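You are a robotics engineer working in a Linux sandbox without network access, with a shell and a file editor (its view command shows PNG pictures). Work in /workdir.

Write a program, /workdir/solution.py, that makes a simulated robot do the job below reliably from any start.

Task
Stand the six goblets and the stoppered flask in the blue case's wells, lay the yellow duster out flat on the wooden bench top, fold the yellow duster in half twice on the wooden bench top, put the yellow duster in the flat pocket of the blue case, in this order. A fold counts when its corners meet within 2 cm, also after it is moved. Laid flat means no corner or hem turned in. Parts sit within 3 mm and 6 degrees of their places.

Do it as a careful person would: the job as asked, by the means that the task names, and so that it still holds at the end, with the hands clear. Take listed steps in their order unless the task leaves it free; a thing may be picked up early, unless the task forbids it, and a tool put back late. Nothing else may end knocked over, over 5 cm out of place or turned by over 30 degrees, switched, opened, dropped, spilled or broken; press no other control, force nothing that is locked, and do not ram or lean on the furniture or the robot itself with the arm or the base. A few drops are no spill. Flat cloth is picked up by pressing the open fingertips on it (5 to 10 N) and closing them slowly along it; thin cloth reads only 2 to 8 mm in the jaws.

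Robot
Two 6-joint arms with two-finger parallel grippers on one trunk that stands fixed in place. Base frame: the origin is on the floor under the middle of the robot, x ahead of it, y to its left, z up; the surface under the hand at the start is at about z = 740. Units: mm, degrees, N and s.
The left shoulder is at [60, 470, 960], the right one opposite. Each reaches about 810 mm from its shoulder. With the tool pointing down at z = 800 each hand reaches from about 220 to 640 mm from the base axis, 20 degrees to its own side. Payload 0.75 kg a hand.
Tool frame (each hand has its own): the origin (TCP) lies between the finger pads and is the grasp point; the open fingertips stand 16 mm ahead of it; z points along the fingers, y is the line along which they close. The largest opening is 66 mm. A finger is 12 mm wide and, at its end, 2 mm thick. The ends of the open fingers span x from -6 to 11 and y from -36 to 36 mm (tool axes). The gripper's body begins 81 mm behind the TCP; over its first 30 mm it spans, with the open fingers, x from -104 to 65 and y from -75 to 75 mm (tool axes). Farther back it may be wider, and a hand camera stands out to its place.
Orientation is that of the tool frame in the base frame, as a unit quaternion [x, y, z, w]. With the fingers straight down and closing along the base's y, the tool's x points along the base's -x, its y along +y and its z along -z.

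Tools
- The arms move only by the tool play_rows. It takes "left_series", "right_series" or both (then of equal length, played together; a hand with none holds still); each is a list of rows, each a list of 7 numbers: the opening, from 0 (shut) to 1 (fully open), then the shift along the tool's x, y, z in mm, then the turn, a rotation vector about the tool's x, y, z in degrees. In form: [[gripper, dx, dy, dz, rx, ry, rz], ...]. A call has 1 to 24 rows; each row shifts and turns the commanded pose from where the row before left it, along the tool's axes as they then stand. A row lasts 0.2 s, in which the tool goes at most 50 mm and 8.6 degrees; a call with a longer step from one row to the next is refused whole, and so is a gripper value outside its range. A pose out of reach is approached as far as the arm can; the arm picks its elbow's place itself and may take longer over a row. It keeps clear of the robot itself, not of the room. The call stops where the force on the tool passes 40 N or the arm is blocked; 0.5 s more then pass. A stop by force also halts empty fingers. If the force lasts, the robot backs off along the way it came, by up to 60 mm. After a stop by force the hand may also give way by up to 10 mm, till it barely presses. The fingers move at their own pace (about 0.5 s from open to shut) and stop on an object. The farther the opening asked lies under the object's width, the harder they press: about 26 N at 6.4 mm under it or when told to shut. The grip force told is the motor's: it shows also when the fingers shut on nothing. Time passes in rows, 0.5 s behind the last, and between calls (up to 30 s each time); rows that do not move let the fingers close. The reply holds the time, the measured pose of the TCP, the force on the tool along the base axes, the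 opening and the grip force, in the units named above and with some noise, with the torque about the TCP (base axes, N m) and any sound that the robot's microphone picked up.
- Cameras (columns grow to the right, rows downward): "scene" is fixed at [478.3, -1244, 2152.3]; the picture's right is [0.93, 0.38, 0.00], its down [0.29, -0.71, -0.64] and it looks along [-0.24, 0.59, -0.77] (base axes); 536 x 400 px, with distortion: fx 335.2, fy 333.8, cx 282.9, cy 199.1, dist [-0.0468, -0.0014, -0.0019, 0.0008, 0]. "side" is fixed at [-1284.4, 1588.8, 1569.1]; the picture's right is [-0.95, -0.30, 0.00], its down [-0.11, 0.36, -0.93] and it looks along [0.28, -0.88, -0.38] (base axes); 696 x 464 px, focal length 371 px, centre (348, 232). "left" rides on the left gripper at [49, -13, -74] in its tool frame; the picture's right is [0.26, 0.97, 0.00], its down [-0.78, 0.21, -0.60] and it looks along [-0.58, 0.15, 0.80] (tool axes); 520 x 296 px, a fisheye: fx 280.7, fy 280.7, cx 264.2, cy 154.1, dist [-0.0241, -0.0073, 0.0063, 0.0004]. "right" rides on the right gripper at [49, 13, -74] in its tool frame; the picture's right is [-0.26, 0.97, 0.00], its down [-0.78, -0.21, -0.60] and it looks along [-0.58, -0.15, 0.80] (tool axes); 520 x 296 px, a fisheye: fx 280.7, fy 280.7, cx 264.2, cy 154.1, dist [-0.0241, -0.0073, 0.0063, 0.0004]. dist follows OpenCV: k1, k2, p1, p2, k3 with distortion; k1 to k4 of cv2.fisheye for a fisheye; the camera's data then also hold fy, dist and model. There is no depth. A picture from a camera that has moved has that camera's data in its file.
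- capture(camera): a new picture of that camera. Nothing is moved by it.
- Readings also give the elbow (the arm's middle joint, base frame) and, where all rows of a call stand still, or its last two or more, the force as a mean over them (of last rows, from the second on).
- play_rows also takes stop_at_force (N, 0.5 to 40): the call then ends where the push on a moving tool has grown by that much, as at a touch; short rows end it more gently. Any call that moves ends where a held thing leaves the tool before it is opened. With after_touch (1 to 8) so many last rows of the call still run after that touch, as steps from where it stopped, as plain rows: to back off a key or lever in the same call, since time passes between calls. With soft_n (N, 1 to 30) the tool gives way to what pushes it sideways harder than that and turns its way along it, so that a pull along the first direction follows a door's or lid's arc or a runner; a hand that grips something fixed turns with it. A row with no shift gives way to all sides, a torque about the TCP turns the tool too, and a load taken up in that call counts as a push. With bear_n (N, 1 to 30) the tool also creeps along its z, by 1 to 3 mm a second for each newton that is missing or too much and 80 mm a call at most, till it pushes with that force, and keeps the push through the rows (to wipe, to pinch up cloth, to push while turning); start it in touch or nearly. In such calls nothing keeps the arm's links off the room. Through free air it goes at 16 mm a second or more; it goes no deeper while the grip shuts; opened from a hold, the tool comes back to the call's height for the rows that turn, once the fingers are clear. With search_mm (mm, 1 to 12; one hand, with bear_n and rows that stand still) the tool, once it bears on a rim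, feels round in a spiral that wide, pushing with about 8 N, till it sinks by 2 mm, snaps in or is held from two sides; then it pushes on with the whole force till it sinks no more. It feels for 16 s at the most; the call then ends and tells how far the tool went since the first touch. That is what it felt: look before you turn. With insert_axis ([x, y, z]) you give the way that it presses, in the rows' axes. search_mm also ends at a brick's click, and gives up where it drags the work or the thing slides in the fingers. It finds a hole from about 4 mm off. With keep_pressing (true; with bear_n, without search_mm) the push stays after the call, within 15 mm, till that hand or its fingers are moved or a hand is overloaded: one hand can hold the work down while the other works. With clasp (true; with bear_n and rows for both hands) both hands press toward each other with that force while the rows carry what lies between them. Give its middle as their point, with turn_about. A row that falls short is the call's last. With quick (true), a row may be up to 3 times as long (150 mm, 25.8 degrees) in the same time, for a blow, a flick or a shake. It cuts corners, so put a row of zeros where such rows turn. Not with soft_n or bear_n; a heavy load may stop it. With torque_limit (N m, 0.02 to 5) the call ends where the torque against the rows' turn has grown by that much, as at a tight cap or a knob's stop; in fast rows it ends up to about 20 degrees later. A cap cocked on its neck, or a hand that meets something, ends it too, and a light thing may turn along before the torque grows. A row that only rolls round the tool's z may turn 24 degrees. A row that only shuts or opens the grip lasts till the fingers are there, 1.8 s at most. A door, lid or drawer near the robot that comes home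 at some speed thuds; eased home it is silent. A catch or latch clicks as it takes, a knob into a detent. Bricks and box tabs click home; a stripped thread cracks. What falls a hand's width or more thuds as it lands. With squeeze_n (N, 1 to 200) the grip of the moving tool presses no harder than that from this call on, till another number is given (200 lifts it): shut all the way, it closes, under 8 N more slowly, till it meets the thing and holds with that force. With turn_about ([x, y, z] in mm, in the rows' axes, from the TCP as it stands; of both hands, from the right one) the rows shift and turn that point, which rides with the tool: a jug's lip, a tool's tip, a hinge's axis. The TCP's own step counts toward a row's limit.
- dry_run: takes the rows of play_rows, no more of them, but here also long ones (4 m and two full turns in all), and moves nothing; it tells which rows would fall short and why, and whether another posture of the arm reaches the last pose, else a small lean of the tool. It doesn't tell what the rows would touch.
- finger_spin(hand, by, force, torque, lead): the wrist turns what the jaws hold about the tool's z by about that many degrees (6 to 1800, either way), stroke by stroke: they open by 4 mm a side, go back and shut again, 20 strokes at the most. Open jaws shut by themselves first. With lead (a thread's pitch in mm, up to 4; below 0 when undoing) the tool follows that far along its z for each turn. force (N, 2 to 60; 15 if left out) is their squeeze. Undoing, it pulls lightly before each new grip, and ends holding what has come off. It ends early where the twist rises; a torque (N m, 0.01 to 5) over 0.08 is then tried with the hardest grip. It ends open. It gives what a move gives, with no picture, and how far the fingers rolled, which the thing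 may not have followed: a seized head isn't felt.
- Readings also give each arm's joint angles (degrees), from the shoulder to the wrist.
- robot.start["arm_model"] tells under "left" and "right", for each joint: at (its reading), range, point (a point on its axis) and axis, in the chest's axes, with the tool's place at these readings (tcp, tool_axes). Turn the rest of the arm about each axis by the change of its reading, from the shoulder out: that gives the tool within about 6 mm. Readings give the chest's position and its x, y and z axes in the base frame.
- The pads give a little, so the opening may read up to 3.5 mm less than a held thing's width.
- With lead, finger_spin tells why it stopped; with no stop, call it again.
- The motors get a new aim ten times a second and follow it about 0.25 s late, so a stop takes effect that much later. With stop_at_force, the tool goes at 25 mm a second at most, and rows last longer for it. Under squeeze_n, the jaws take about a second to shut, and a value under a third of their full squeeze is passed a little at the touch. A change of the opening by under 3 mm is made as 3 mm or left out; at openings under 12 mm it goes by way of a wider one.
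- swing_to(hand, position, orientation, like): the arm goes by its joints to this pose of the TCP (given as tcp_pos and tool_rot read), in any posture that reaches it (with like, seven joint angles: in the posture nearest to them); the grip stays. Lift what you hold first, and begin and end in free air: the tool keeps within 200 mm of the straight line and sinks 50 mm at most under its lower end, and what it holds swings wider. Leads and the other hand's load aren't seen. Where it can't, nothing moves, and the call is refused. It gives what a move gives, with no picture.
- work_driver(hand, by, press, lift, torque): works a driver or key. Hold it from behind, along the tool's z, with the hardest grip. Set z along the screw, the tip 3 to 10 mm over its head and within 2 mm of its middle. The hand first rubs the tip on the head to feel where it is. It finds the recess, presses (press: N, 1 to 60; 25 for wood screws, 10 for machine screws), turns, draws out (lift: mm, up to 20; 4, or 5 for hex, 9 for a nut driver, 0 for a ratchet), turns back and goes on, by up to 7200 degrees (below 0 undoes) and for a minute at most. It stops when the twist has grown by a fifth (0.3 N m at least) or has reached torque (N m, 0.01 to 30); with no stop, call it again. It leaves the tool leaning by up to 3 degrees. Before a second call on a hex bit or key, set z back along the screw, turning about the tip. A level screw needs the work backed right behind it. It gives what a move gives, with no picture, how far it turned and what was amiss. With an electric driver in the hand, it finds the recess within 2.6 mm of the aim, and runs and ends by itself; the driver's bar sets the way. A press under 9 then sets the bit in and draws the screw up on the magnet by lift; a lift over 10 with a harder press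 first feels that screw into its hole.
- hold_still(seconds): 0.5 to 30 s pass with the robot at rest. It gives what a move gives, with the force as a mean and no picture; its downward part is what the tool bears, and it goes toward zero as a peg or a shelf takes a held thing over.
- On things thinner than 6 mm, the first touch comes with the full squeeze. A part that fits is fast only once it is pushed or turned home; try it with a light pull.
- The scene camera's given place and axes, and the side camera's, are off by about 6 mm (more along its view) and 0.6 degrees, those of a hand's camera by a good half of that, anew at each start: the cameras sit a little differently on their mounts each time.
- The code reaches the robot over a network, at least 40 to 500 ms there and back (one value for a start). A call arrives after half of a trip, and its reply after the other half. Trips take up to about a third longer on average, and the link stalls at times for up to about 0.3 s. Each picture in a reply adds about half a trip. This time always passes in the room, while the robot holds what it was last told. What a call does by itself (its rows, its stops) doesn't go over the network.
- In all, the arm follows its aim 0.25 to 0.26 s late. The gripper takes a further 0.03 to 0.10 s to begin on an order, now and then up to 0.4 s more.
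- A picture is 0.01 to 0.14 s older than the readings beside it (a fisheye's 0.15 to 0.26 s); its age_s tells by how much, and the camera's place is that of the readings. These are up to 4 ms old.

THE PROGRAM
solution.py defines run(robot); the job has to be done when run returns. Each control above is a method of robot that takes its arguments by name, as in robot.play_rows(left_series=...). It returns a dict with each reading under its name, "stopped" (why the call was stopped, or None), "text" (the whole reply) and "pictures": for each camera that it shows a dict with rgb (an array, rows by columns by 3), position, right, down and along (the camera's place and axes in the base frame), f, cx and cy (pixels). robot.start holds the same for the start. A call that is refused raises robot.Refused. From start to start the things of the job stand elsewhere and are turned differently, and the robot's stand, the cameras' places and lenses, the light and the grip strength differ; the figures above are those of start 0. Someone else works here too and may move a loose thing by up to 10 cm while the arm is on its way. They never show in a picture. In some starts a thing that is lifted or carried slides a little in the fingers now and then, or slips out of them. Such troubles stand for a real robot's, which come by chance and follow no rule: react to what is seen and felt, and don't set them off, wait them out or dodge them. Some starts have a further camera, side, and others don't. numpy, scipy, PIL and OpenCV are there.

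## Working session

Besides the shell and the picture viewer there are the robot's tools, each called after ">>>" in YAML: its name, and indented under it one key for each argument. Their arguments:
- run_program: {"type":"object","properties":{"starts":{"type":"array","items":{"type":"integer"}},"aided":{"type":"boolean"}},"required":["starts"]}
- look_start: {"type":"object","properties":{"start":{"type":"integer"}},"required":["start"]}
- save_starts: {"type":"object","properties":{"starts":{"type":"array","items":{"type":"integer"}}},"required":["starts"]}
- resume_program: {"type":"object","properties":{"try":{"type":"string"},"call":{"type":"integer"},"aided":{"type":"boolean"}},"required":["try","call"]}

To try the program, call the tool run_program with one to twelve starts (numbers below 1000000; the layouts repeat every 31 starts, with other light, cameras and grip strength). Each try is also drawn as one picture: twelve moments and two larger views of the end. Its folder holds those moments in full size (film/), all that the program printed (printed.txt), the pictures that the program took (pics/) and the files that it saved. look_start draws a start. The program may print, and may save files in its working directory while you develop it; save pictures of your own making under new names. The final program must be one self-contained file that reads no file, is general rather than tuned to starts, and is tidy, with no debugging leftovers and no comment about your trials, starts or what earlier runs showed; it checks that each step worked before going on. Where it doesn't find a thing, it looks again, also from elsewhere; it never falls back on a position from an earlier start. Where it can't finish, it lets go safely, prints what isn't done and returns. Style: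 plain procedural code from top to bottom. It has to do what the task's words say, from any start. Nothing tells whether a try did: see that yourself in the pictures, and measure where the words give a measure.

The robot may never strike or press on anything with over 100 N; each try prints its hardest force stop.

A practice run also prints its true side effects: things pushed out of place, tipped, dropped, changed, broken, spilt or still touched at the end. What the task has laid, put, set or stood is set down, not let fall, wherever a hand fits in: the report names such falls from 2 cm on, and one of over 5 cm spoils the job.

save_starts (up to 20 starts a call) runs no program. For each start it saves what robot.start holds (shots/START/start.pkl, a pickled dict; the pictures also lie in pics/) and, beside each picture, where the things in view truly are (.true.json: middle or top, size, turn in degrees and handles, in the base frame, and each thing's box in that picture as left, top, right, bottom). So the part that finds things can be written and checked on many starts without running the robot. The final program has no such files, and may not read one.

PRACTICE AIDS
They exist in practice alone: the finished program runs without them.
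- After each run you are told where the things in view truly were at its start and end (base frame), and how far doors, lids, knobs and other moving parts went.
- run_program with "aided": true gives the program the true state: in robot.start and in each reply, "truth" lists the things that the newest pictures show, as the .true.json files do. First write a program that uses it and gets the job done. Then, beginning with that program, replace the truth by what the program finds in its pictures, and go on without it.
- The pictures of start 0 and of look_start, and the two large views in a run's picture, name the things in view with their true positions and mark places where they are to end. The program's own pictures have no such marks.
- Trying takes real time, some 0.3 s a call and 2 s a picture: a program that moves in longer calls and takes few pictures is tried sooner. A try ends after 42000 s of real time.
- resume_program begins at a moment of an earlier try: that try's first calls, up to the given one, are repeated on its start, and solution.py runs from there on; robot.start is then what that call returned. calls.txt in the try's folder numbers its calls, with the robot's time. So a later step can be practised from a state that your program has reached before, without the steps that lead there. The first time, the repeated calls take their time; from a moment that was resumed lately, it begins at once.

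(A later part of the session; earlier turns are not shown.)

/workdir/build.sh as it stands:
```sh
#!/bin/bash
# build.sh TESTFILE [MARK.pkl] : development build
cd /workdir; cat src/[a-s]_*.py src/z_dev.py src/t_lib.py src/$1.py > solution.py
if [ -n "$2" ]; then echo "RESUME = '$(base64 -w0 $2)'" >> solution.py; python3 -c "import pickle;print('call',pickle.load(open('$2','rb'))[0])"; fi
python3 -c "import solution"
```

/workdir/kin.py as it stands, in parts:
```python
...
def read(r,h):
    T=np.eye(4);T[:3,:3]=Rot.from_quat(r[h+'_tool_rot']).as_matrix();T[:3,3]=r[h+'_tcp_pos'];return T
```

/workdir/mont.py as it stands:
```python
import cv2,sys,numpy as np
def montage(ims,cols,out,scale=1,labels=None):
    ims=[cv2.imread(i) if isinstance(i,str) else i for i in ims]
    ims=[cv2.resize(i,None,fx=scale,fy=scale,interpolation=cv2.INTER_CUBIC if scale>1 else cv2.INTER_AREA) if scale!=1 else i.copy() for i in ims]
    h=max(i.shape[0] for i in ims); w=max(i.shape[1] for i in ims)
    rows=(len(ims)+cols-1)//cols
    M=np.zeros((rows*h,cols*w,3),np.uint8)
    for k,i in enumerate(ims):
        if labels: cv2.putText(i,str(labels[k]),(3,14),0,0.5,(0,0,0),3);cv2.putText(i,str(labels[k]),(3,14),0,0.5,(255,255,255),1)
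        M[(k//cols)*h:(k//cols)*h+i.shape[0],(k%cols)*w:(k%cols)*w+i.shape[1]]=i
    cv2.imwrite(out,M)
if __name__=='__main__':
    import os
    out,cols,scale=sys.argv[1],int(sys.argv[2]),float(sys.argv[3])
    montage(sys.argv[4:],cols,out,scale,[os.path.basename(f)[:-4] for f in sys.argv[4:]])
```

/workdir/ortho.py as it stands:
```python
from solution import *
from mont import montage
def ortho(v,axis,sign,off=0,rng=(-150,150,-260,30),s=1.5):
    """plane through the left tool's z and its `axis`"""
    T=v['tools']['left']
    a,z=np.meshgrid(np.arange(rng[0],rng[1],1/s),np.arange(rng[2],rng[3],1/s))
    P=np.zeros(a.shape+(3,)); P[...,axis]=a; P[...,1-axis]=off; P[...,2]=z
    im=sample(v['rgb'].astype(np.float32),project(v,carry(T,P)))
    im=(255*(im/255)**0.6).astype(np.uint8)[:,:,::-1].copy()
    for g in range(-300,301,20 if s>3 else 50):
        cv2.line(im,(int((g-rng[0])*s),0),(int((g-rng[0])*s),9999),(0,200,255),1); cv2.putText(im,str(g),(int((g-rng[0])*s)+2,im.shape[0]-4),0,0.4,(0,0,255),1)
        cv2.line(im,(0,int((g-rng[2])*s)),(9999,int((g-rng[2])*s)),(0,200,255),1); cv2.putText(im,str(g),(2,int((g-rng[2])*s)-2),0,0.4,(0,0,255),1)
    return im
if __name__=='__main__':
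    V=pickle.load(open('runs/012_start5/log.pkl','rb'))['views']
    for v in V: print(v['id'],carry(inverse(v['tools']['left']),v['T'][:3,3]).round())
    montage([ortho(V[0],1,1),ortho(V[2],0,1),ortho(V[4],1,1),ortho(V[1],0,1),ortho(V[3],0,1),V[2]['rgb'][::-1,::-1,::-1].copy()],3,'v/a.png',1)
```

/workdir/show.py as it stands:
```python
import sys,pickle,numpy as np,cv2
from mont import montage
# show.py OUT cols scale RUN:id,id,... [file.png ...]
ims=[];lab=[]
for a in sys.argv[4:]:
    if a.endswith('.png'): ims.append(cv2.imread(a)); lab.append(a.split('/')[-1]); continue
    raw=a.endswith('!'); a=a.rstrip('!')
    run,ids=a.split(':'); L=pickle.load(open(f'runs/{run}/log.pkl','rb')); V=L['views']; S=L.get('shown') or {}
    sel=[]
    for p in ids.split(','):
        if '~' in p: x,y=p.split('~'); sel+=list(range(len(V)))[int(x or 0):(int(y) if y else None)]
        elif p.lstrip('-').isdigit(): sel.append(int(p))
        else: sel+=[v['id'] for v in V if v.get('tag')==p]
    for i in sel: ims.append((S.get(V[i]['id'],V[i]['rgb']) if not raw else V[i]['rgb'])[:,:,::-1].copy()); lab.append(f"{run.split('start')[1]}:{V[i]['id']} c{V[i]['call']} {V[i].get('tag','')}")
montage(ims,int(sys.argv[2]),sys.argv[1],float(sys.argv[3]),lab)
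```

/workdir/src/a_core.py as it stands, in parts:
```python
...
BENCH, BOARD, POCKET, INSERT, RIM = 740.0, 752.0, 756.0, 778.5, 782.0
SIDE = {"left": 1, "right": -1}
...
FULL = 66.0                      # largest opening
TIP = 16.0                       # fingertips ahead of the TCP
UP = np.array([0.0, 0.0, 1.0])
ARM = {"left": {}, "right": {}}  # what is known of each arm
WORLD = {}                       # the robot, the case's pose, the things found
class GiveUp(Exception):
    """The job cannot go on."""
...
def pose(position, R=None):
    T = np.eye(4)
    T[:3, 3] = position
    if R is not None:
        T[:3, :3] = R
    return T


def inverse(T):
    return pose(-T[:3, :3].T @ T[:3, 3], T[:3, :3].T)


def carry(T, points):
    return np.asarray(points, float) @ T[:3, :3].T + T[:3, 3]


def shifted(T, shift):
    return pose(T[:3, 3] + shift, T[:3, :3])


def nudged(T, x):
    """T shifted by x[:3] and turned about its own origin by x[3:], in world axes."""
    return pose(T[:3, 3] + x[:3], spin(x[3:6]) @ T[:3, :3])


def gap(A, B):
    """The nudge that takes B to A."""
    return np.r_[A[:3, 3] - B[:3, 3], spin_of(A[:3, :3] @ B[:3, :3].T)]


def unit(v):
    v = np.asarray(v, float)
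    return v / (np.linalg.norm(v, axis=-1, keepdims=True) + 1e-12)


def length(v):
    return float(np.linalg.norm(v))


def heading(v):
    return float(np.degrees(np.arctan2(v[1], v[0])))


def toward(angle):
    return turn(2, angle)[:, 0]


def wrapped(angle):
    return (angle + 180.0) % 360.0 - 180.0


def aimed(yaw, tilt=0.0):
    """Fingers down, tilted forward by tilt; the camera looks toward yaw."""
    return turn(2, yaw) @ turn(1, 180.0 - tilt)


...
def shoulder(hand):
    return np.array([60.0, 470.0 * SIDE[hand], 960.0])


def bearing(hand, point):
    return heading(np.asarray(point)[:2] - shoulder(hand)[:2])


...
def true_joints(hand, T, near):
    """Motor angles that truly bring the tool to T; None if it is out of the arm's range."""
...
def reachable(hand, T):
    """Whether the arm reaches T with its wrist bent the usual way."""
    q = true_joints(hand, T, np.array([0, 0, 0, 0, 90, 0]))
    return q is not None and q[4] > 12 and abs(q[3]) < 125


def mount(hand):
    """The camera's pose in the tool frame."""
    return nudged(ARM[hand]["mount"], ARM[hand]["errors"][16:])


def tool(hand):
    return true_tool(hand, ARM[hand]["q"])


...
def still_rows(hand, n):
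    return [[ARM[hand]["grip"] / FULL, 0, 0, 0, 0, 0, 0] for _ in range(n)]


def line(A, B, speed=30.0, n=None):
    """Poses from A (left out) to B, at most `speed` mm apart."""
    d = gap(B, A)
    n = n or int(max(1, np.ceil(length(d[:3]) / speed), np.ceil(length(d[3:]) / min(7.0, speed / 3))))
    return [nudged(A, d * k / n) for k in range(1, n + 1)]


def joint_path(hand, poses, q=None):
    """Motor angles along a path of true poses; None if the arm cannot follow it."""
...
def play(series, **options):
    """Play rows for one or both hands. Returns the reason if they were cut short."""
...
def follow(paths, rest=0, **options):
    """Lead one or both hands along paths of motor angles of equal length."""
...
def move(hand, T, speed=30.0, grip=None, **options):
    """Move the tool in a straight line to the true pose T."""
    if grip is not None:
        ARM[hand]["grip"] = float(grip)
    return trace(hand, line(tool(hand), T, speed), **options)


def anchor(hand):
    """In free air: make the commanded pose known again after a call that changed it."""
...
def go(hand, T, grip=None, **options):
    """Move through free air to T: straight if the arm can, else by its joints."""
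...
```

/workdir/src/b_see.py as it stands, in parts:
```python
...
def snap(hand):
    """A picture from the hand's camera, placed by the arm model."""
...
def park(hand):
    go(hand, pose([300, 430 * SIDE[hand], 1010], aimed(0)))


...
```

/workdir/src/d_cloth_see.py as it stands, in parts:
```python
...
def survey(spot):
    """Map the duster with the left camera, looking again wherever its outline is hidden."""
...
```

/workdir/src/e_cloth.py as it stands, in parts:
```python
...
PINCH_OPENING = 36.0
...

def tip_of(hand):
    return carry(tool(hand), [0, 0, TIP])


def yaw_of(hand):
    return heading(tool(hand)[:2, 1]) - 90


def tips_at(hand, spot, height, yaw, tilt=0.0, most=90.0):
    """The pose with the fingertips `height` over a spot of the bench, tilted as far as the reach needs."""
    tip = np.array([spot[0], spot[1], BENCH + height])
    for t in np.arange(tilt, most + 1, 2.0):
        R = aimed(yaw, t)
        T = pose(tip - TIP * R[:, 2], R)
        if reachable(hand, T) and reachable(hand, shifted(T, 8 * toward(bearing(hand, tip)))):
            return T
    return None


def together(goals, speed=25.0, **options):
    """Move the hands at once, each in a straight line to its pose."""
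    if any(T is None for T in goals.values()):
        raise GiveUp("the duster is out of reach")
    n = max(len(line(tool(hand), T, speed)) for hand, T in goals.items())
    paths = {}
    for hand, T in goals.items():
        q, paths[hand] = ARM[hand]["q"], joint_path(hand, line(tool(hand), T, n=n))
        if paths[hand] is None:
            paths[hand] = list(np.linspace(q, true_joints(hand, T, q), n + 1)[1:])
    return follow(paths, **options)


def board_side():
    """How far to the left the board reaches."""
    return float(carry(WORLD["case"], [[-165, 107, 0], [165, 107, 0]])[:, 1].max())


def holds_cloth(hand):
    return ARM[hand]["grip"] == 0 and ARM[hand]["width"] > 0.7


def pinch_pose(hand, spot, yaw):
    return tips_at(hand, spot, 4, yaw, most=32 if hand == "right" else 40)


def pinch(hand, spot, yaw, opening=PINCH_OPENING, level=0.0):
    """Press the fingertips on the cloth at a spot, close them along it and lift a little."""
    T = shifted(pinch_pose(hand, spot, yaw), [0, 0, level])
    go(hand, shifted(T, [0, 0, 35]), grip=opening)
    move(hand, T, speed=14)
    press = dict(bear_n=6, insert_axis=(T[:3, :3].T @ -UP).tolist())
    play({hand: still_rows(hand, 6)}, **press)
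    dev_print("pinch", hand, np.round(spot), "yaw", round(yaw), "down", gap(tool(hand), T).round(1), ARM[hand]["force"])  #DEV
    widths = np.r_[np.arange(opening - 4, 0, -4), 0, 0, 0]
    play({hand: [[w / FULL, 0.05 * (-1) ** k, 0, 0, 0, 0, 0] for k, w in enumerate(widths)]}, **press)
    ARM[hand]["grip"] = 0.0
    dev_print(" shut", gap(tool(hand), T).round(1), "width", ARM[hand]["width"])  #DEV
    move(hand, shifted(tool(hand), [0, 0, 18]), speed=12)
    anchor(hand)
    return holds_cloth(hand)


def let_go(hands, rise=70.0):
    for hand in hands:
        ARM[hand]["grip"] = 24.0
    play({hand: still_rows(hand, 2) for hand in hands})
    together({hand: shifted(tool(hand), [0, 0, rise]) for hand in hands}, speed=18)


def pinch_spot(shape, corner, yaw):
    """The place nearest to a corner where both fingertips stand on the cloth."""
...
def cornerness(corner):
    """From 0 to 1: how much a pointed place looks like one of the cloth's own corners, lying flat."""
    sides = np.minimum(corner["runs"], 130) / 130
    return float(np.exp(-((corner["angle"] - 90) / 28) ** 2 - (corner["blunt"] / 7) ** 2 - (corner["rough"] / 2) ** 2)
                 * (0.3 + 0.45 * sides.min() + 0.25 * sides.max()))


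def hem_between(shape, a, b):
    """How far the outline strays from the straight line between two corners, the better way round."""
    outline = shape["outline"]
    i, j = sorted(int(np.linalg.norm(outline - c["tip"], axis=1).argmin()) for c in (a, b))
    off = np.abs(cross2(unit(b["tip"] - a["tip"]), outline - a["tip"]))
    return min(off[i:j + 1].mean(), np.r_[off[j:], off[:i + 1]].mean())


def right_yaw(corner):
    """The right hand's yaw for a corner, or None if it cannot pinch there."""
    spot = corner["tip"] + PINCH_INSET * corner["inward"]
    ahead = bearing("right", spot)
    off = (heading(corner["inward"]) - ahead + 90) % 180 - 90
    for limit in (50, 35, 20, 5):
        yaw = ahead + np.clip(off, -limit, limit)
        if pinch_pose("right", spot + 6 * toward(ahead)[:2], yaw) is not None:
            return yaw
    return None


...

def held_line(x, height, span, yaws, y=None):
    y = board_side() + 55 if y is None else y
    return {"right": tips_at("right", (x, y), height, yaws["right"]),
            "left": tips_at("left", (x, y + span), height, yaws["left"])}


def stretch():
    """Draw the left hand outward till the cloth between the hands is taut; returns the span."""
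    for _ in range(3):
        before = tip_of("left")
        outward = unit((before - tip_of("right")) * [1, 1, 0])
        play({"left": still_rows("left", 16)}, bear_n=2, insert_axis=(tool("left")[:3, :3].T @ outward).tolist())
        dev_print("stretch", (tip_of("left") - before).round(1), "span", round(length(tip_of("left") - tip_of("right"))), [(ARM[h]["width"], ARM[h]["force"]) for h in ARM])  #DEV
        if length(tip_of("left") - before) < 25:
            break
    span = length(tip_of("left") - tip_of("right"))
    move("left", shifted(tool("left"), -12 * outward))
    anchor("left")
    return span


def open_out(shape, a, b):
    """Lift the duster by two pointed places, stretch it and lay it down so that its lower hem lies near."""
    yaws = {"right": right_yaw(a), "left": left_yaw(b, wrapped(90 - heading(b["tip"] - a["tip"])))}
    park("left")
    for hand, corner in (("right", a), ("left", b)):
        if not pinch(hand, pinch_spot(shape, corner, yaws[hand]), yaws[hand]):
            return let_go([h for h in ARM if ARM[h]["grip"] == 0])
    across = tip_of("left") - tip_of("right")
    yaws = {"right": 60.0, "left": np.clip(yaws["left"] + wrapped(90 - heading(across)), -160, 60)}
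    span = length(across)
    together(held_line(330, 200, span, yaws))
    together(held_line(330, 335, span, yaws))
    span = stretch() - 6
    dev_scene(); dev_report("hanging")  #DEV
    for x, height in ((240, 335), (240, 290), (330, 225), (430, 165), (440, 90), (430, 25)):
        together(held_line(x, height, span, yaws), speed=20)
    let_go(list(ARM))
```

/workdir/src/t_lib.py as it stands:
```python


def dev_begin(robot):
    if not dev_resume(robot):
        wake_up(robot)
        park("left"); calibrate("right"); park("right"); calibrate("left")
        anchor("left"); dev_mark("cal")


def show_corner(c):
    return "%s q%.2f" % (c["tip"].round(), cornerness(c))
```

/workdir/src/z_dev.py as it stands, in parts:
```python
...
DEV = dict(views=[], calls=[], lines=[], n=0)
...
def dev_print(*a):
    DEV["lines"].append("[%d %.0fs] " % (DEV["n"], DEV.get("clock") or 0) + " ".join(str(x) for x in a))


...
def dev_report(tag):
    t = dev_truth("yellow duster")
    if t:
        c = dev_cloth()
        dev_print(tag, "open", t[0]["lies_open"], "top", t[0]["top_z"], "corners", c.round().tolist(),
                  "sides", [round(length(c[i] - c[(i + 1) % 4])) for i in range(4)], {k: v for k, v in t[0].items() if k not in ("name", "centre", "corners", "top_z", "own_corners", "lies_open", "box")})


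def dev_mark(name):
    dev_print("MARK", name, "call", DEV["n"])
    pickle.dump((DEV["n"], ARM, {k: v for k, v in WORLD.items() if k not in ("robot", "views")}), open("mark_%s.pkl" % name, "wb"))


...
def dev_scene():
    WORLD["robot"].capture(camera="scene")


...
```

View /workdir/v/a.png

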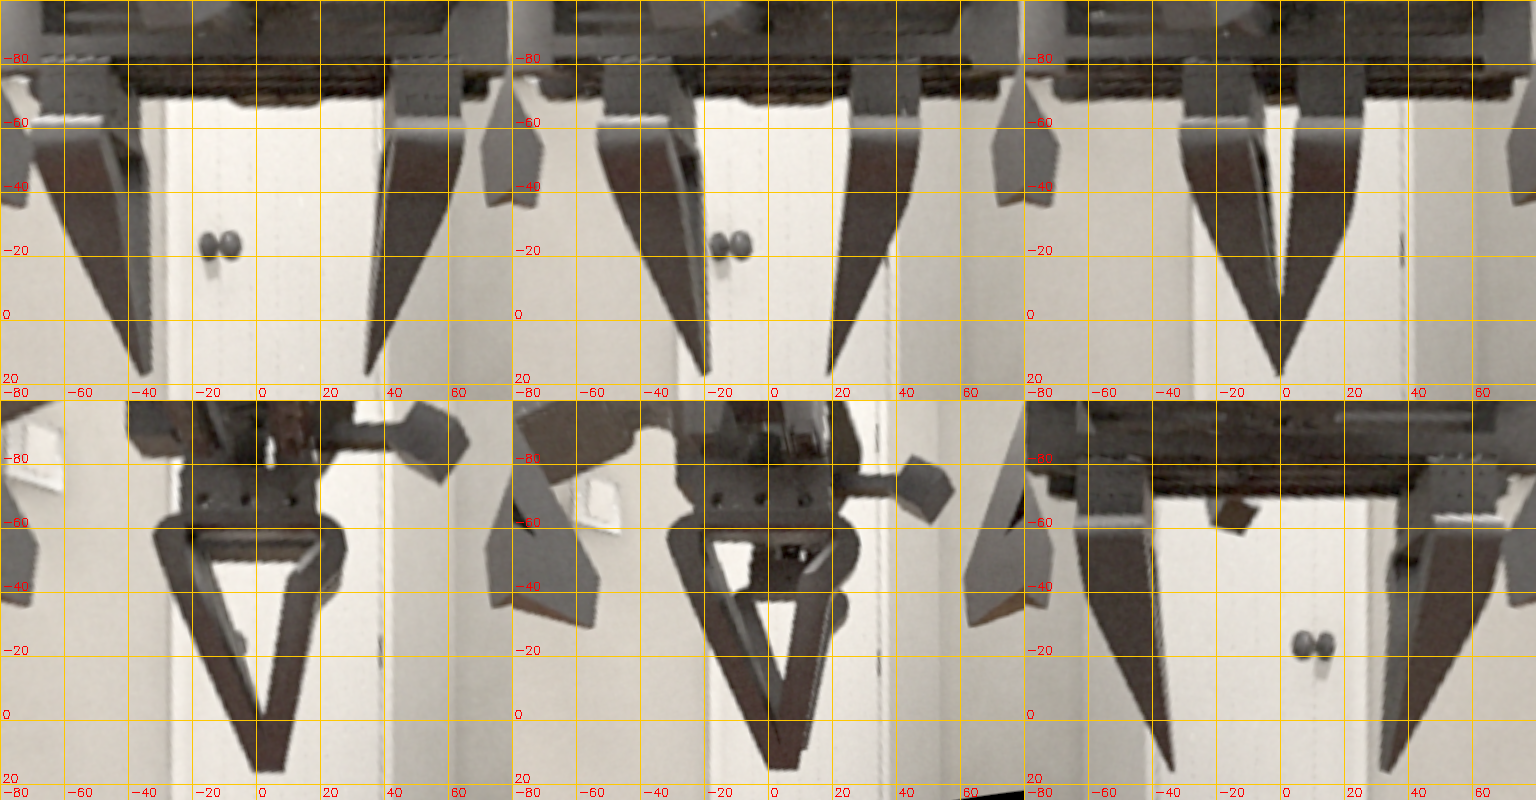

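```bash
cd /workdir
cat > src/c_room.py <<'EOF'


# ---------------------------------------------------------------- keeping clear

FINGERTIP = np.array([4.0, 0.0, TIP])


def box_shell(low, high, step=9.0):
    axes = [np.linspace(a, b, int(np.ceil((b - a) / step)) + 1) for a, b in zip(low, high)]
    grid = np.stack(np.meshgrid(*axes, indexing="ij"), -1).reshape(-1, 3)
    return grid[np.any((grid == low) | (grid == high), axis=1)]


def gripper_body(hand):
    """Points on the rail, the camera, the bracket opposite it and the wrist, in the tool frame."""
    camera_y = -13 * SIDE[hand]
    return np.vstack([box_shell((-36, -76, -100), (26, 76, -76), 12),
                      box_shell((20, camera_y - 13, -98), (65, camera_y + 13, -73)),
                      box_shell((-110, -24, -140), (-36, 24, -92), 13),
                      box_shell((-38, -22, -225), (20, 22, -100), 22)])


BODY = {hand: gripper_body(hand) for hand in SIDE}


def finger_points(width):
    """Points on both fingers at an opening, in the tool frame."""
    points = []
    for back in (0, 4, 8, 13, 19, 26, 34, 43, 53, 64, 76, 90):
        for x in np.linspace(max(-0.44 * back, -31), min(8 + 0.25 * back, 27), 3 if back < 15 else 5):
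            for y in (0.06 * back, min(2 + 0.38 * back, 27)):
                points += [(x, s * (width / 2 + y), TIP - back) for s in (-1, 1)]
    return np.array(points)


def box_distance(points, low, high):
    out = np.maximum(np.subtract(low, points), np.subtract(points, high))
    return np.linalg.norm(np.maximum(out, 0), axis=-1) + np.minimum(out.max(-1), 0)


def rod_distance(points, a, b, radius):
    """Distance from a cylinder with the axis from a to b."""
    axis, offset = unit(np.subtract(b, a)), points - np.asarray(a)
    along = offset @ axis
    out = np.stack([np.linalg.norm(offset - along[:, None] * axis, axis=1) - radius,
                    np.maximum(-along, along - length(np.subtract(b, a)))], 1)
    return np.linalg.norm(np.maximum(out, 0), axis=1) + np.minimum(out.max(1), 0)


def case_distance(points):
    """Distance from the board, the case's walls and its insert."""
    p = carry(inverse(WORLD["case"]), points)
    boxes = [((-165, -293, 700), (165, 107, BOARD)), ((-155, -100, 700), (155, 100, POCKET)),
             ((30, -100, 700), (155, 100, INSERT)), ((-155, -100, 700), (-151, 100, RIM)),
             ((151, -100, 700), (155, 100, RIM)), ((-155, -100, 700), (155, -96, RIM)),
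             ((-155, 96, 700), (155, 100, RIM))]
    return np.min([box_distance(p, low, high) for low, high in boxes], axis=0)


def clearance(hand, T, width, rods=None):
    """How far the gripper at T stays from the case and from the things (rods) that stand about."""
    body = carry(T, BODY[hand])
    points = np.vstack([carry(T, finger_points(width)), body])
    low = points[points[:, 2] < 960]
    room = body[:, 2].min() - BENCH
    if len(low):
        room = min([room, case_distance(low).min()]
                   + [rod_distance(low, *rod).min() for rod in (WORLD.get("rods", []) if rods is None else rods)])
    return float(room)
EOF
python3 - <<'EOF'
s=open('src/e_cloth.py').read()
a=s.index('def tip_of(hand):'); b=s.index('def together(')
s=s[:a]+'''def tip_of(hand):
    return carry(tool(hand), FINGERTIP)


def yaw_of(hand):
    return heading(tool(hand)[:2, 1]) - 90


def tips_at(hand, spot, height, yaw, tilt=0.0):
    """The pose with the fingertips `height` over a spot of the bench, tilted as far as the reach needs."""
    tip = np.array([spot[0], spot[1], BENCH + height])
    for t in np.arange(tilt, 91, 2.0):
        R = aimed(yaw, t)
        T = pose(tip - R @ FINGERTIP, R)
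        if reachable(hand, T) and reachable(hand, shifted(T, 8 * toward(bearing(hand, tip)))):
            return T
    return None


'''+s[b:]
a=s.index('def pinch_pose('); b=s.index('def let_go(')
s=s[:a]+'''def pinch_pose(hand, spot, yaw):
    """The pose for a pinch, if the arm reaches it and keeps clear there."""
    T = tips_at(hand, spot, 4, yaw)
    if T is None or T[2, 2] > -0.7 or clearance(hand, shifted(T, -4 * UP), PINCH_OPENING) < 7:
        return None
    return T


def pinch(hand, T, opening=PINCH_OPENING, force=6):
    """Press the fingertips on the cloth, close them along it and lift a little."""
    above = shifted(T, [0, 0, 40])
    if length(tool(hand)[:2, 3] - T[:2, 3]) > 60:
        go(hand, shifted(T, [0, 0, np.clip(tool(hand)[2, 3] - T[2, 3], 60, 170)]), grip=opening)
    go(hand, above, grip=opening)
    move(hand, T, speed=14)
    press = dict(bear_n=force, insert_axis=(T[:3, :3].T @ -UP).tolist())
    play({hand: still_rows(hand, 6)}, **press)
    dev_print("pinch", hand, carry(T, FINGERTIP).round(), "yaw", round(yaw_of(hand)), "tilt", round(np.degrees(np.arccos(-T[2, 2]))), "down", gap(tool(hand), T).round(1), ARM[hand]["force"])  #DEV
    widths = np.r_[np.arange(opening - 4, 0, -4), 0, 0, 0]
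    play({hand: [[w / FULL, 0.05 * (-1) ** k, 0, 0, 0, 0, 0] for k, w in enumerate(widths)]}, **press)
    ARM[hand]["grip"] = 0.0
    dev_print(" shut", gap(tool(hand), T).round(1), "width", ARM[hand]["width"])  #DEV
    move(hand, shifted(T, [0, 0, 14]), speed=12)
    anchor(hand)
    return holds_cloth(hand)


'''+s[b:]
a=s.index('def right_yaw('); b=s.index('def held_line(')
s=s[:a]+'''def plan_pinch(hand, shape, corner, turned=0.0):
    """A pinch near a corner, across its diagonal if possible, after which the wrist can turn by `turned`."""
    ahead, plans = bearing(hand, corner["tip"]), []
    for flip in (0, 180):
        for off in (0, -15, 15, -30, 30, -50, 50, -75, 75):
            yaw = ahead + wrapped(heading(corner["inward"]) + flip + off - ahead)
            bend = max(abs(yaw - ahead), abs(yaw + turned - bearing(hand, (350, 300))))
            if bend < (60 if hand == "right" else 140):
                plans.append((abs(off) + 0.1 * bend, yaw))
    for _, yaw in sorted(plans):
        T = pinch_pose(hand, pinch_spot(shape, corner, yaw), yaw)
        if T is not None:
            return T
    return None


def best_pair(shape):
    """Two pointed places that are likely the ends of one hem: one for the right hand, one for the left."""
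    corners = [c for c in shape["corners"] if plan_pinch("left", shape, c) is not None]
    best = (-np.inf, None, None)
    for a in corners:
        near = plan_pinch("right", shape, a) is not None
        ease = 0.25 if near else 0.2 - length(a["tip"] - shoulder("right")[:2]) / 3000
        for b in corners:
            apart = length(a["tip"] - b["tip"])
            if apart > 90:
                score = (cornerness(a) + cornerness(b) + ease + min(apart, 240) / 200 - max(apart - 275, 0) / 40
                         - min(hem_between(shape, a, b), 30) / 40)
                best = max(best, (score, a, b), key=lambda entry: entry[0])
    return best[1:]


def hand_over(shape, corner):
    """Drag a corner with the left hand to where the right hand can pinch it."""
    goal = np.array([305.0, board_side() + 65])
    if not pinch("left", plan_pinch("left", shape, corner)):
        return let_go(["left"])
    spot, yaw = tip_of("left")[:2], yaw_of("left")
    if length(spot - goal) > 110:
        ahead = bearing("left", goal)
        yaw = ahead + np.clip(wrapped(yaw - ahead) + wrapped(heading(spot - goal) - heading(corner["inward"])), -130, 130)
    together({"left": tips_at("left", goal + 25 * unit(spot - goal), 22, yaw)}, speed=22)
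    together({"left": tips_at("left", goal, 5, yaw)}, speed=12)
    let_go(["left"])


'''+s[b:]
a=s.index('def open_out(')
s=s[:a]+'''def take_both(shape, a, b):
    """Pinch one corner with each hand; returns the hands' yaws for a hem held across, or None."""
    turned = wrapped(90 - heading(b["tip"] - a["tip"]))
    poses = {"right": plan_pinch("right", shape, a), "left": plan_pinch("left", shape, b, turned)}
    if any(T is None for T in poses.values()):
        return None
    park("left")
    for hand, T in poses.items():
        if not pinch(hand, T):
            let_go([h for h in ARM if ARM[h]["grip"] == 0])
            return None
    return {"right": np.clip(yaw_of("right") + turned, 45, 70), "left": yaw_of("left") + turned}


def hang(yaws):
    """Lift the duster clear of the bench with both hands and draw it taut; returns the span."""
    span = length(tip_of("left") - tip_of("right"))
    together(held_line(340, 200, span, yaws))
    together(held_line(340, 330, span, yaws))
    return stretch() - 6


def open_out(shape, a, b):
    """Lift the duster by two pointed places and lay it down so that its lower hem lies near."""
    yaws = take_both(shape, a, b)
    if yaws is None:
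        return
    span = hang(yaws)
    dev_scene(); dev_report("hanging")  #DEV
    for x, height in ((250, 325), (250, 255), (320, 215), (400, 150), (420, 90), (410, 28)):
        together(held_line(x, height, span, yaws), speed=20)
    let_go(list(ARM))


def lay_flat(shape, a, b):
    """Lift the duster by its two near corners and draw it down flat toward the robot."""
    yaws = take_both(shape, a, b)
    if yaws is None:
        return
    span = hang(yaws)
    together(held_line(535, 275, span, yaws))
    together(held_line(535, 255, span, yaws), rest=4)
    dev_scene(); dev_report("hanging")  #DEV
    for angle in (80, 70, 60, 50, 40, 30, 20, 10):
        c, s = np.cos(np.radians(angle)), np.sin(np.radians(angle))
        together(held_line(535 - 246 * c, 240 * s, span, yaws), speed=20)
    together(held_line(285, 3, span, yaws), speed=15)
    dev_mark("laid")  #DEV
    let_go(list(ARM))
'''
open('src/e_cloth.py','w').write(s)
EOF
cat > src/t_cloth1.py <<'EOF'


def main(robot):
    dev_begin(robot)
    spot = np.array([400.0, 250.0])
    for k in range(3):
        shape = survey(spot); dev_report("round %d" % k); spot = shape["middle"]
        dev_mark("r%d" % k)
        if shape["area"] > 60000: break
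        a, b = best_pair(shape)
        dev_print("pair", show_corner(a), show_corner(b))
        if plan_pinch("right", shape, a) is None:
            hand_over(shape, a); spot = np.array([400, board_side() + 130])
        elif abs(length(a["tip"] - b["tip"]) - 260) < 15 and hem_between(shape, a, b) < 5:
            lay_flat(shape, a, b); park("right"); spot = np.array([400, board_side() + 160])
        else:
            open_out(shape, a, b); park("right"); spot = np.array([370, board_side() + 160])
EOF
./build.sh t_cloth1 runs/011_start5/mark_r4.pkl
```

```text
call 110
```

>>> resume_program:
  try: "011_start5"
  call: 110
  aided: true

```text
start 5: the program ran to its end; ended at 205 s after 5 calls; force stops 0; side effects: none; picture: runs/013_start5/film.png
truly, at the start (base frame, mm): small goblet middle [320.0, -175.0, 782.0], turned -90.0 degrees; small goblet middle [544.0, -304.0, 782.0], turned 91.0 degrees; small goblet middle [402.0, -183.0, 782.0], turned 148.0 degrees; small goblet middle [356.0, -273.0, 782.0], turned -117.0 degrees; small goblet middle [473.0, -201.0, 782.0], turned 78.0 degrees; small goblet middle [460.0, -260.0, 782.0], turned -90.0 degrees; engraved flask middle [555.0, -175.0, 805.0], turned -90.0 degrees; flask stopper middle [523.0, -251.0, 771.0], turned -90.0 degrees; yellow duster middle [470.0, 350.0, 756.0], its own corners [[368.0, 333.0, 741.0], [398.0, 370.0, 766.0], [571.0, 409.0, 741.0], [481.0, 261.0, 741.0]], 28% lying open; wooden bench top top [630.0, 110.0, 740.0], turned 90.0 degrees; flat pocket of the blue case top [385.0, -17.0, 756.0], turned 90.0 degrees; goblet set board middle [445.0, -110.0, 753.0], turned -90.0 degrees; blue presentation case middle [445.0, -17.0, 767.0], turned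 -90.0 degrees
truly, at the end (base frame, mm): small goblet middle [320.0, -175.0, 782.0], turned -90.0 degrees; small goblet middle [544.0, -304.0, 782.0], turned 91.0 degrees; small goblet middle [402.0, -183.0, 782.0], turned 148.0 degrees; small goblet middle [356.0, -273.0, 782.0], turned -117.0 degrees; small goblet middle [473.0, -201.0, 782.0], turned 78.0 degrees; small goblet middle [460.0, -260.0, 782.0], turned -90.0 degrees; engraved flask middle [555.0, -175.0, 805.0], turned -90.0 degrees; flask stopper middle [523.0, -251.0, 771.0], turned -90.0 degrees; yellow duster middle [371.0, 229.0, 748.0], its own corners [[434.0, 91.0, 741.0], [285.0, 121.0, 745.0], [317.0, 382.0, 741.0], [379.0, 338.0, 743.0]], 40% lying open; wooden bench top top [630.0, 110.0, 740.0], turned 90.0 degrees; flat pocket of the blue case top [385.0, -17.0, 756.0], turned 90.0 degrees; goblet set board middle [445.0, -110.0, 753.0], turned -90.0 degrees
  ~~~~~~~~^^^^^^^^^^^^^
  File "solution.py", line 1144, in lay_flat
    yaws = take_both(shape, a, b)
  File "solution.py", line 1116, in take_both
    if not pinch(hand, T):
           ~~~~~^^^^^^^^^
  File "solution.py", line 994, in pinch
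    go(hand, shifted(T, [0, 0, np.clip(tool(hand)[2, 3] - T[2, 3], 60, 170)]), grip=opening)
    ~~^^^^^^^^^^^^^^^^^^^^^^^^^^^^^^^^^^^^^^^^^^^^^^^^^^^^^^^^^^^^^^^^^^^^^^^^^^^^^^^^^^^^^^
  File "solution.py", line 397, in go
    raise GiveUp("a pose of the %s hand is out of its reach" % hand)
<run_path>.GiveUp: a pose of the right hand is out of its reach
```

```bash
cd /workdir && cat > lg.sh <<'EOF'
#!/bin/bash
grep -v "view [0-9]* \(left\|right\)" runs/$1/log.txt | sed 's/array//g; s/ {}//; s/\.0\([],]\)/\1/g; s/  */ /g' | cut -c1-${2:-200}
EOF
chmod +x lg.sh; ./lg.sh 013_start5; python3 show.py v/a.png 3 1 013_start5:map $(ls runs/013_start5/pics/*scene.png | tail -1)
```

```text
[114 201s] map view 1 n 2 area 30969.0 open 0.4
[114 201s] round 0 open 0.4 top 778.0 corners [[431, 93, 741], [282, 123, 745], [312, 384, 741], [374, 340, 743]] sides [152, 263, 76, 253]
[114 201s] MARK r0 call 114
[114 201s] pair [282. 123.] q0.67 [310. 383.] q0.78
[115 205s] Traceback (most recent call last):
 File "solution.py", line 1251, in run
 main(Spy(robot))
 ~~~~^^^^^^^^^^^^
 File "solution.py", line 1311, in main
 lay_flat(shape, a, b); park("right"); spot = np.([400, board_side() + 160])
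 ~~~~~~~~^^^^^^^^^^^^^
 File "solution.py", line 1144, in lay_flat
 yaws = take_both(shape, a, b)
 File "solution.py", line 1116, in take_both
 if not pinch(hand, T):
 ~~~~~^^^^^^^^^
 File "solution.py", line 994, in pinch
 go(hand, shifted(T, [0, 0, np.clip(tool(hand)[2, 3] - T[2, 3], 60, 170)]), grip=opening)
 ~~^^^^^^^^^^^^^^^^^^^^^^^^^^^^^^^^^^^^^^^^^^^^^^^^^^^^^^^^^^^^^^^^^^^^^^^^^^^^^^^^^^^^^^
 File "solution.py", line 397, in go
 raise GiveUp("a pose of the %s hand is out of its reach" % hand)
<run_path>.GiveUp: a pose of the right hand is out of its reach

[115 205s] real time 10ls: cannot access 'runs/013_start5/pics/*scene.png': No such file or directory
```

View /workdir/v/a.png

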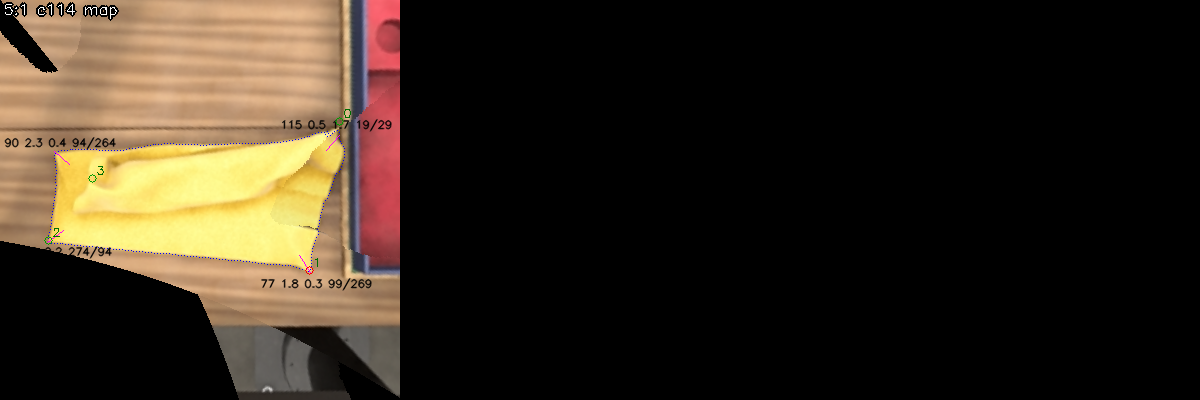

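```bash
cd /workdir && python3 - <<'EOF'
s=open('src/e_cloth.py').read()
s=s.replace('''    above = shifted(T, [0, 0, 40])
    if length(tool(hand)[:2, 3] - T[:2, 3]) > 60:
        go(hand, shifted(T, [0, 0, np.clip(tool(hand)[2, 3] - T[2, 3], 60, 170)]), grip=opening)
    go(hand, above, grip=opening)
''','''    if length(tool(hand)[:2, 3] - T[:2, 3]) > 60:
        go(hand, raised(hand, T, np.clip(tool(hand)[2, 3] - T[2, 3], 60, 170)), grip=opening)
    go(hand, raised(hand, T, 40), grip=opening)
''').replace("move(hand, shifted(T, [0, 0, 14]), speed=12)","move(hand, raised(hand, T, 14), speed=12)").replace("together({hand: shifted(tool(hand), [0, 0, rise]) for hand in hands}, speed=18)","together({hand: raised(hand, tool(hand), rise) for hand in hands}, speed=18)")
open('src/e_cloth.py','w').write(s)
s=open('src/a_core.py').read()
s=s.replace('''def mount(hand):''','''def raised(hand, T, height):
    """T lifted by `height`, and leaning away from the shoulder as far as the reach needs."""
    axis = toward(bearing(hand, T[:3, 3]) - 90)
    for lean in range(0, 90, 2):
        higher = nudged(T, np.r_[0, 0, height, lean * axis])
        if reachable(hand, higher):
            return higher
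    return T


def mount(hand):''')
open('src/a_core.py','w').write(s)
EOF
./build.sh t_cloth1 runs/011_start5/mark_r4.pkl
```

```text
call 110
```

>>> resume_program:
  try: "011_start5"
  call: 110
  aided: true

```text
start 5: the program ran to its end; ended at 395 s after 97 calls; force stops 0; side effects: none; picture: runs/014_start5/film.png
truly, at the start (base frame, mm): small goblet middle [320.0, -175.0, 782.0], turned -90.0 degrees; small goblet middle [544.0, -304.0, 782.0], turned 91.0 degrees; small goblet middle [402.0, -183.0, 782.0], turned 148.0 degrees; small goblet middle [356.0, -273.0, 782.0], turned -117.0 degrees; small goblet middle [473.0, -201.0, 782.0], turned 78.0 degrees; small goblet middle [460.0, -260.0, 782.0], turned -90.0 degrees; engraved flask middle [555.0, -175.0, 805.0], turned -90.0 degrees; flask stopper middle [523.0, -251.0, 771.0], turned -90.0 degrees; yellow duster middle [470.0, 350.0, 756.0], its own corners [[368.0, 333.0, 741.0], [398.0, 370.0, 766.0], [571.0, 409.0, 741.0], [481.0, 261.0, 741.0]], 28% lying open; wooden bench top top [630.0, 110.0, 740.0], turned 90.0 degrees; flat pocket of the blue case top [385.0, -17.0, 756.0], turned 90.0 degrees; goblet set board middle [445.0, -110.0, 753.0], turned -90.0 degrees; blue presentation case middle [445.0, -17.0, 767.0], turned -90.0 degrees
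truly, at the end (base frame, mm): small goblet middle [320.0, -175.0, 782.0], turned -90.0 degrees; small goblet middle [544.0, -304.0, 782.0], turned 91.0 degrees; small goblet middle [402.0, -183.0, 782.0], turned 148.0 degrees; small goblet middle [356.0, -273.0, 782.0], turned -117.0 degrees; small goblet middle [473.0, -201.0, 782.0], turned 78.0 degrees; small goblet middle [460.0, -260.0, 782.0], turned -90.0 degrees; engraved flask middle [555.0, -175.0, 805.0], turned -90.0 degrees; flask stopper middle [523.0, -251.0, 771.0], turned -90.0 degrees; yellow duster middle [367.0, 239.0, 747.0], its own corners [[432.0, 350.0, 760.0], [436.0, 161.0, 766.0], [268.0, 114.0, 746.0], [279.0, 372.0, 741.0]], 48% lying open; wooden bench top top [630.0, 110.0, 740.0], turned 90.0 degrees; flat pocket of the blue case top [385.0, -17.0, 756.0], turned 90.0 degrees; blue presentation case middle [445.0, -17.0, 767.0], turned -90.0 degrees; goblet set board middle [445.0, -110.0, 753.0], turned -90.0 degrees
```

```bash
cd /workdir && ./lg.sh 014_start5; python3 show.py v/a.png 3 1 014_start5:map $(ls runs/014_start5/pics/*scene.png | tail -1)
```

```text
[114 201s] map view 1 n 2 area 30989.0 open 0.4
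[114 201s] round 0 open 0.4 top 778.0 corners [[431, 93, 741], [282, 123, 745], [312, 384, 741], [374, 340, 743]] sides [152, 263, 76, 253]
[114 201s] MARK r0 call 114
[114 201s] pair [281. 122.] q0.75 [311. 383.] q0.73
[119 214s] pinch right [298. 133. 744.] yaw 84 tilt 22 down [ 1.7 2.2 -1.2 0.6 -0.3 0.2] [ -4.6 -10.9 9.2]
[120 228s] shut [ 3.3 4. -1.3 1.1 -0.3 -0. ] width 2.3
[126 237s] pinch left [323. 367. 744.] yaw -53 tilt 0 down [ 1.2 -0.7 -1.5 0. 0. -0.2] [-1.1 0.6 10.6]
[127 240s] shut [ 1.5 -2.1 -1.6 0. -0.3 -0.2] width 1.8
[132 250s] stretch [ 1.7 7.5 -0. ] span 242 [(1.8, ([ 3.3, -3.2, 1.1])), (2.3, ([ 2.5, 7.1, -2.3]))]
[137 257s] hanging open 0.13 top 1009.0 corners [[532, 125, 756], [531, 145, 983], [522, 398, 1002], [543, 397, 771]] sides [228, 254, 232, 273]
[146 270s] MARK laid call 146
[155 284s] map view 4 n 3 area 59276.0 open 0.76
[155 284s] round 1 open 0.76 top 764.0 corners [[475, 116, 746], [283, 149, 754], [264, 400, 744], [478, 393, 741]] sides [195, 253, 214, 277]
[155 284s] MARK r1 call 155
[155 284s] pair [259. 134.] q0.71 [473. 117.] q0.38
[160 296s] pinch right [276. 149. 744.] yaw 45 tilt 26 down [ 0.7 5.2 -0.8 0.9 -0.3 0. ] [ -3.6 -12.4 7.8]
[161 304s] shut [ 4.9 7.4 -0.7 1.6 -0.7 -0.4] width 2.0
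[167 313s] pinch left [461. 133. 744.] yaw -55 tilt 0 down [ 1. -1.7 -2.1 -0.4 -0.1 0.1] [-9.4 7.7 8.7]
[168 318s] shut [ 1.7 -5.8 -2. -0.8 -0.7 0.1] width 1.7
[173 329s] stretch [ 2.8 13.5 -1.6] span 203 [(1.7, ([ 4.6, -3.2, 0.9])), (2, ([ 2.2, 6.8, -3.7]))]
[176 331s] hanging open 0.15 top 1096.0 corners [[365, 349, 1079], [354, 156, 1096], [322, 122, 859], [309, 361, 847]] sides [194, 242, 240, 239]
[189 354s] map view 6 n 2 area 38714.0 open 0.5
[189 354s] round 2 open 0.5 top 778.0 corners [[436, 348, 759], [435, 162, 765], [265, 119, 743], [282, 374, 741]] sides [186, 176, 255, 157]
[189 354s] MARK r2 call 189
[189 354s] pair [263. 121.] q0.21 [280. 372.] q0.93
[194 365s] pinch right [275. 136. 744.] yaw 36 tilt 24 down [ 1. 2.5 -2.1 0.6 -0.3 -0.3] [ -4.6 -14.7 8.9]
[195 367s] stopped: stopped in row 6 (right hand): the held thing left the tool; the commanded pose is now the measured one
[195 367s] shut [ 3.3 2. -2.1 0.6 -0.6 -0.1] width 11.7
[201 377s] pinch left [296. 355. 744.] yaw -50 tilt 0 down [-0.6 -0. -1.3 0. 0.1 -0.3] [ 0.6 -0.4 10.2]
[202 385s] shut [ 0.2 -0.4 -1.3 -0. -0.2 -0.2] width 2.0
[203 387s] stopped: stopped in row 2 (left hand): the held thing left the tool; the commanded pose is now the measured one
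[207 394s] real time 489
```

View /workdir/v/a.png

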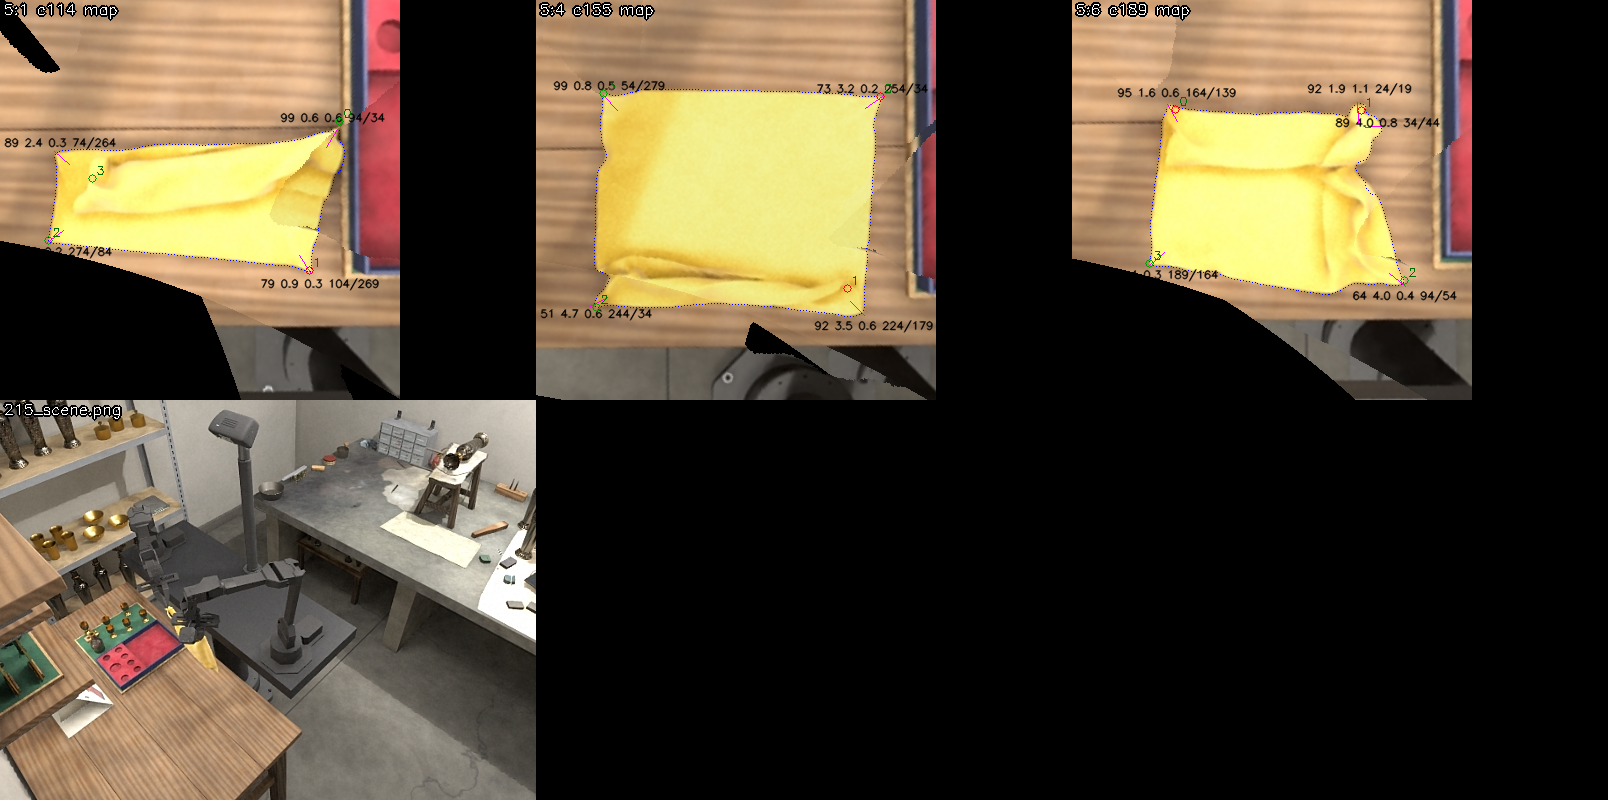

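```bash
cd /workdir
python3 - <<'EOF'
s=open('src/e_cloth.py').read()
a=s.index('def open_out(')
s=s[:a]+'''def sweep(stations, span, yaws, speed=20.0):
    """Lead the held hem through stations (x, height) in one smooth move."""
    paths = {hand: [] for hand in ARM}
    poses = {hand: tool(hand) for hand in ARM}
    for x, height in stations:
        goals = held_line(x, height, span, yaws)
        if any(T is None for T in goals.values()):
            raise GiveUp("the duster is out of reach")
        n = max(len(line(poses[hand], T, speed)) for hand, T in goals.items())
        for hand, T in goals.items():
            q = paths[hand][-1] if paths[hand] else ARM[hand]["q"]
            paths[hand] += (joint_path(hand, line(poses[hand], T, n=n), q)
                            or list(np.linspace(q, true_joints(hand, T, q), n + 1)[1:]))
        poses = goals
    return follow(paths)


# How far the hands are ahead of the lower hem, and how high, while hanging cloth comes to lie on the bench.
LAYING = np.array([(0, 272), (40, 240), (92, 200), (170, 130), (236, 62), (262, 22), (280, 5)])


def open_out(shape, a, b, longer=0.0):
    """Lift the duster by two pointed places and lay it down so that its lower hem lies near."""
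    yaws = take_both(shape, a, b)
    if yaws is None:
        return
    span = hang(yaws)
    dev_scene(); dev_report("hanging")  #DEV
    sweep([(262, 335)] + [(262 + ahead, height + longer) for ahead, height in LAYING[:4]] + [(425, 70), (410, 28)], span, yaws)
    let_go(list(ARM))


def lay_flat(shape, a, b):
    """Lift the duster by its two near corners and draw it down flat toward the robot."""
    yaws = take_both(shape, a, b)
    if yaws is None:
        return
    span = hang(yaws)
    sweep([(568, 300)], span, yaws)
    play({hand: still_rows(hand, 4) for hand in ARM})
    WORLD["held"] = span, yaws; dev_mark("hung")  #DEV
    sweep([(568 - ahead, height) for ahead, height in LAYING], span, yaws)
    dev_mark("laid"); dev_scene(); snap("left"); snap("right"); dev_report("laid")  #DEV
    let_go(list(ARM))
'''
s=s.replace('''    widths = np.r_[np.arange(opening - 4, 0, -4), 0, 0, 0]
    play({hand: [[w / FULL, 0.05 * (-1) ** k, 0, 0, 0, 0, 0] for k, w in enumerate(widths)]}, **press)
''','''    for _ in range(3):
        widths = np.r_[np.arange(ARM[hand]["width"] - 4, 0, -4), 0, 0, 0]
        if not play({hand: [[w / FULL, 0.05 * (-1) ** k, 0, 0, 0, 0, 0] for k, w in enumerate(widths)]}, **press):
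            break
''')
open('src/e_cloth.py','w').write(s)
EOF
cat > src/t_cloth1.py <<'EOF'


def main(robot):
    dev_begin(robot)
    shape = survey(np.array([400.0, 250.0]))
    a, b = best_pair(shape)
    lay_flat(shape, a, b); park("right")
    shape = survey(np.array([400, board_side() + 170])); dev_report("flat"); anchor("left"); dev_mark("flat")
EOF
./build.sh t_cloth1 runs/011_start5/mark_r4.pkl
```

```text
call 110
```

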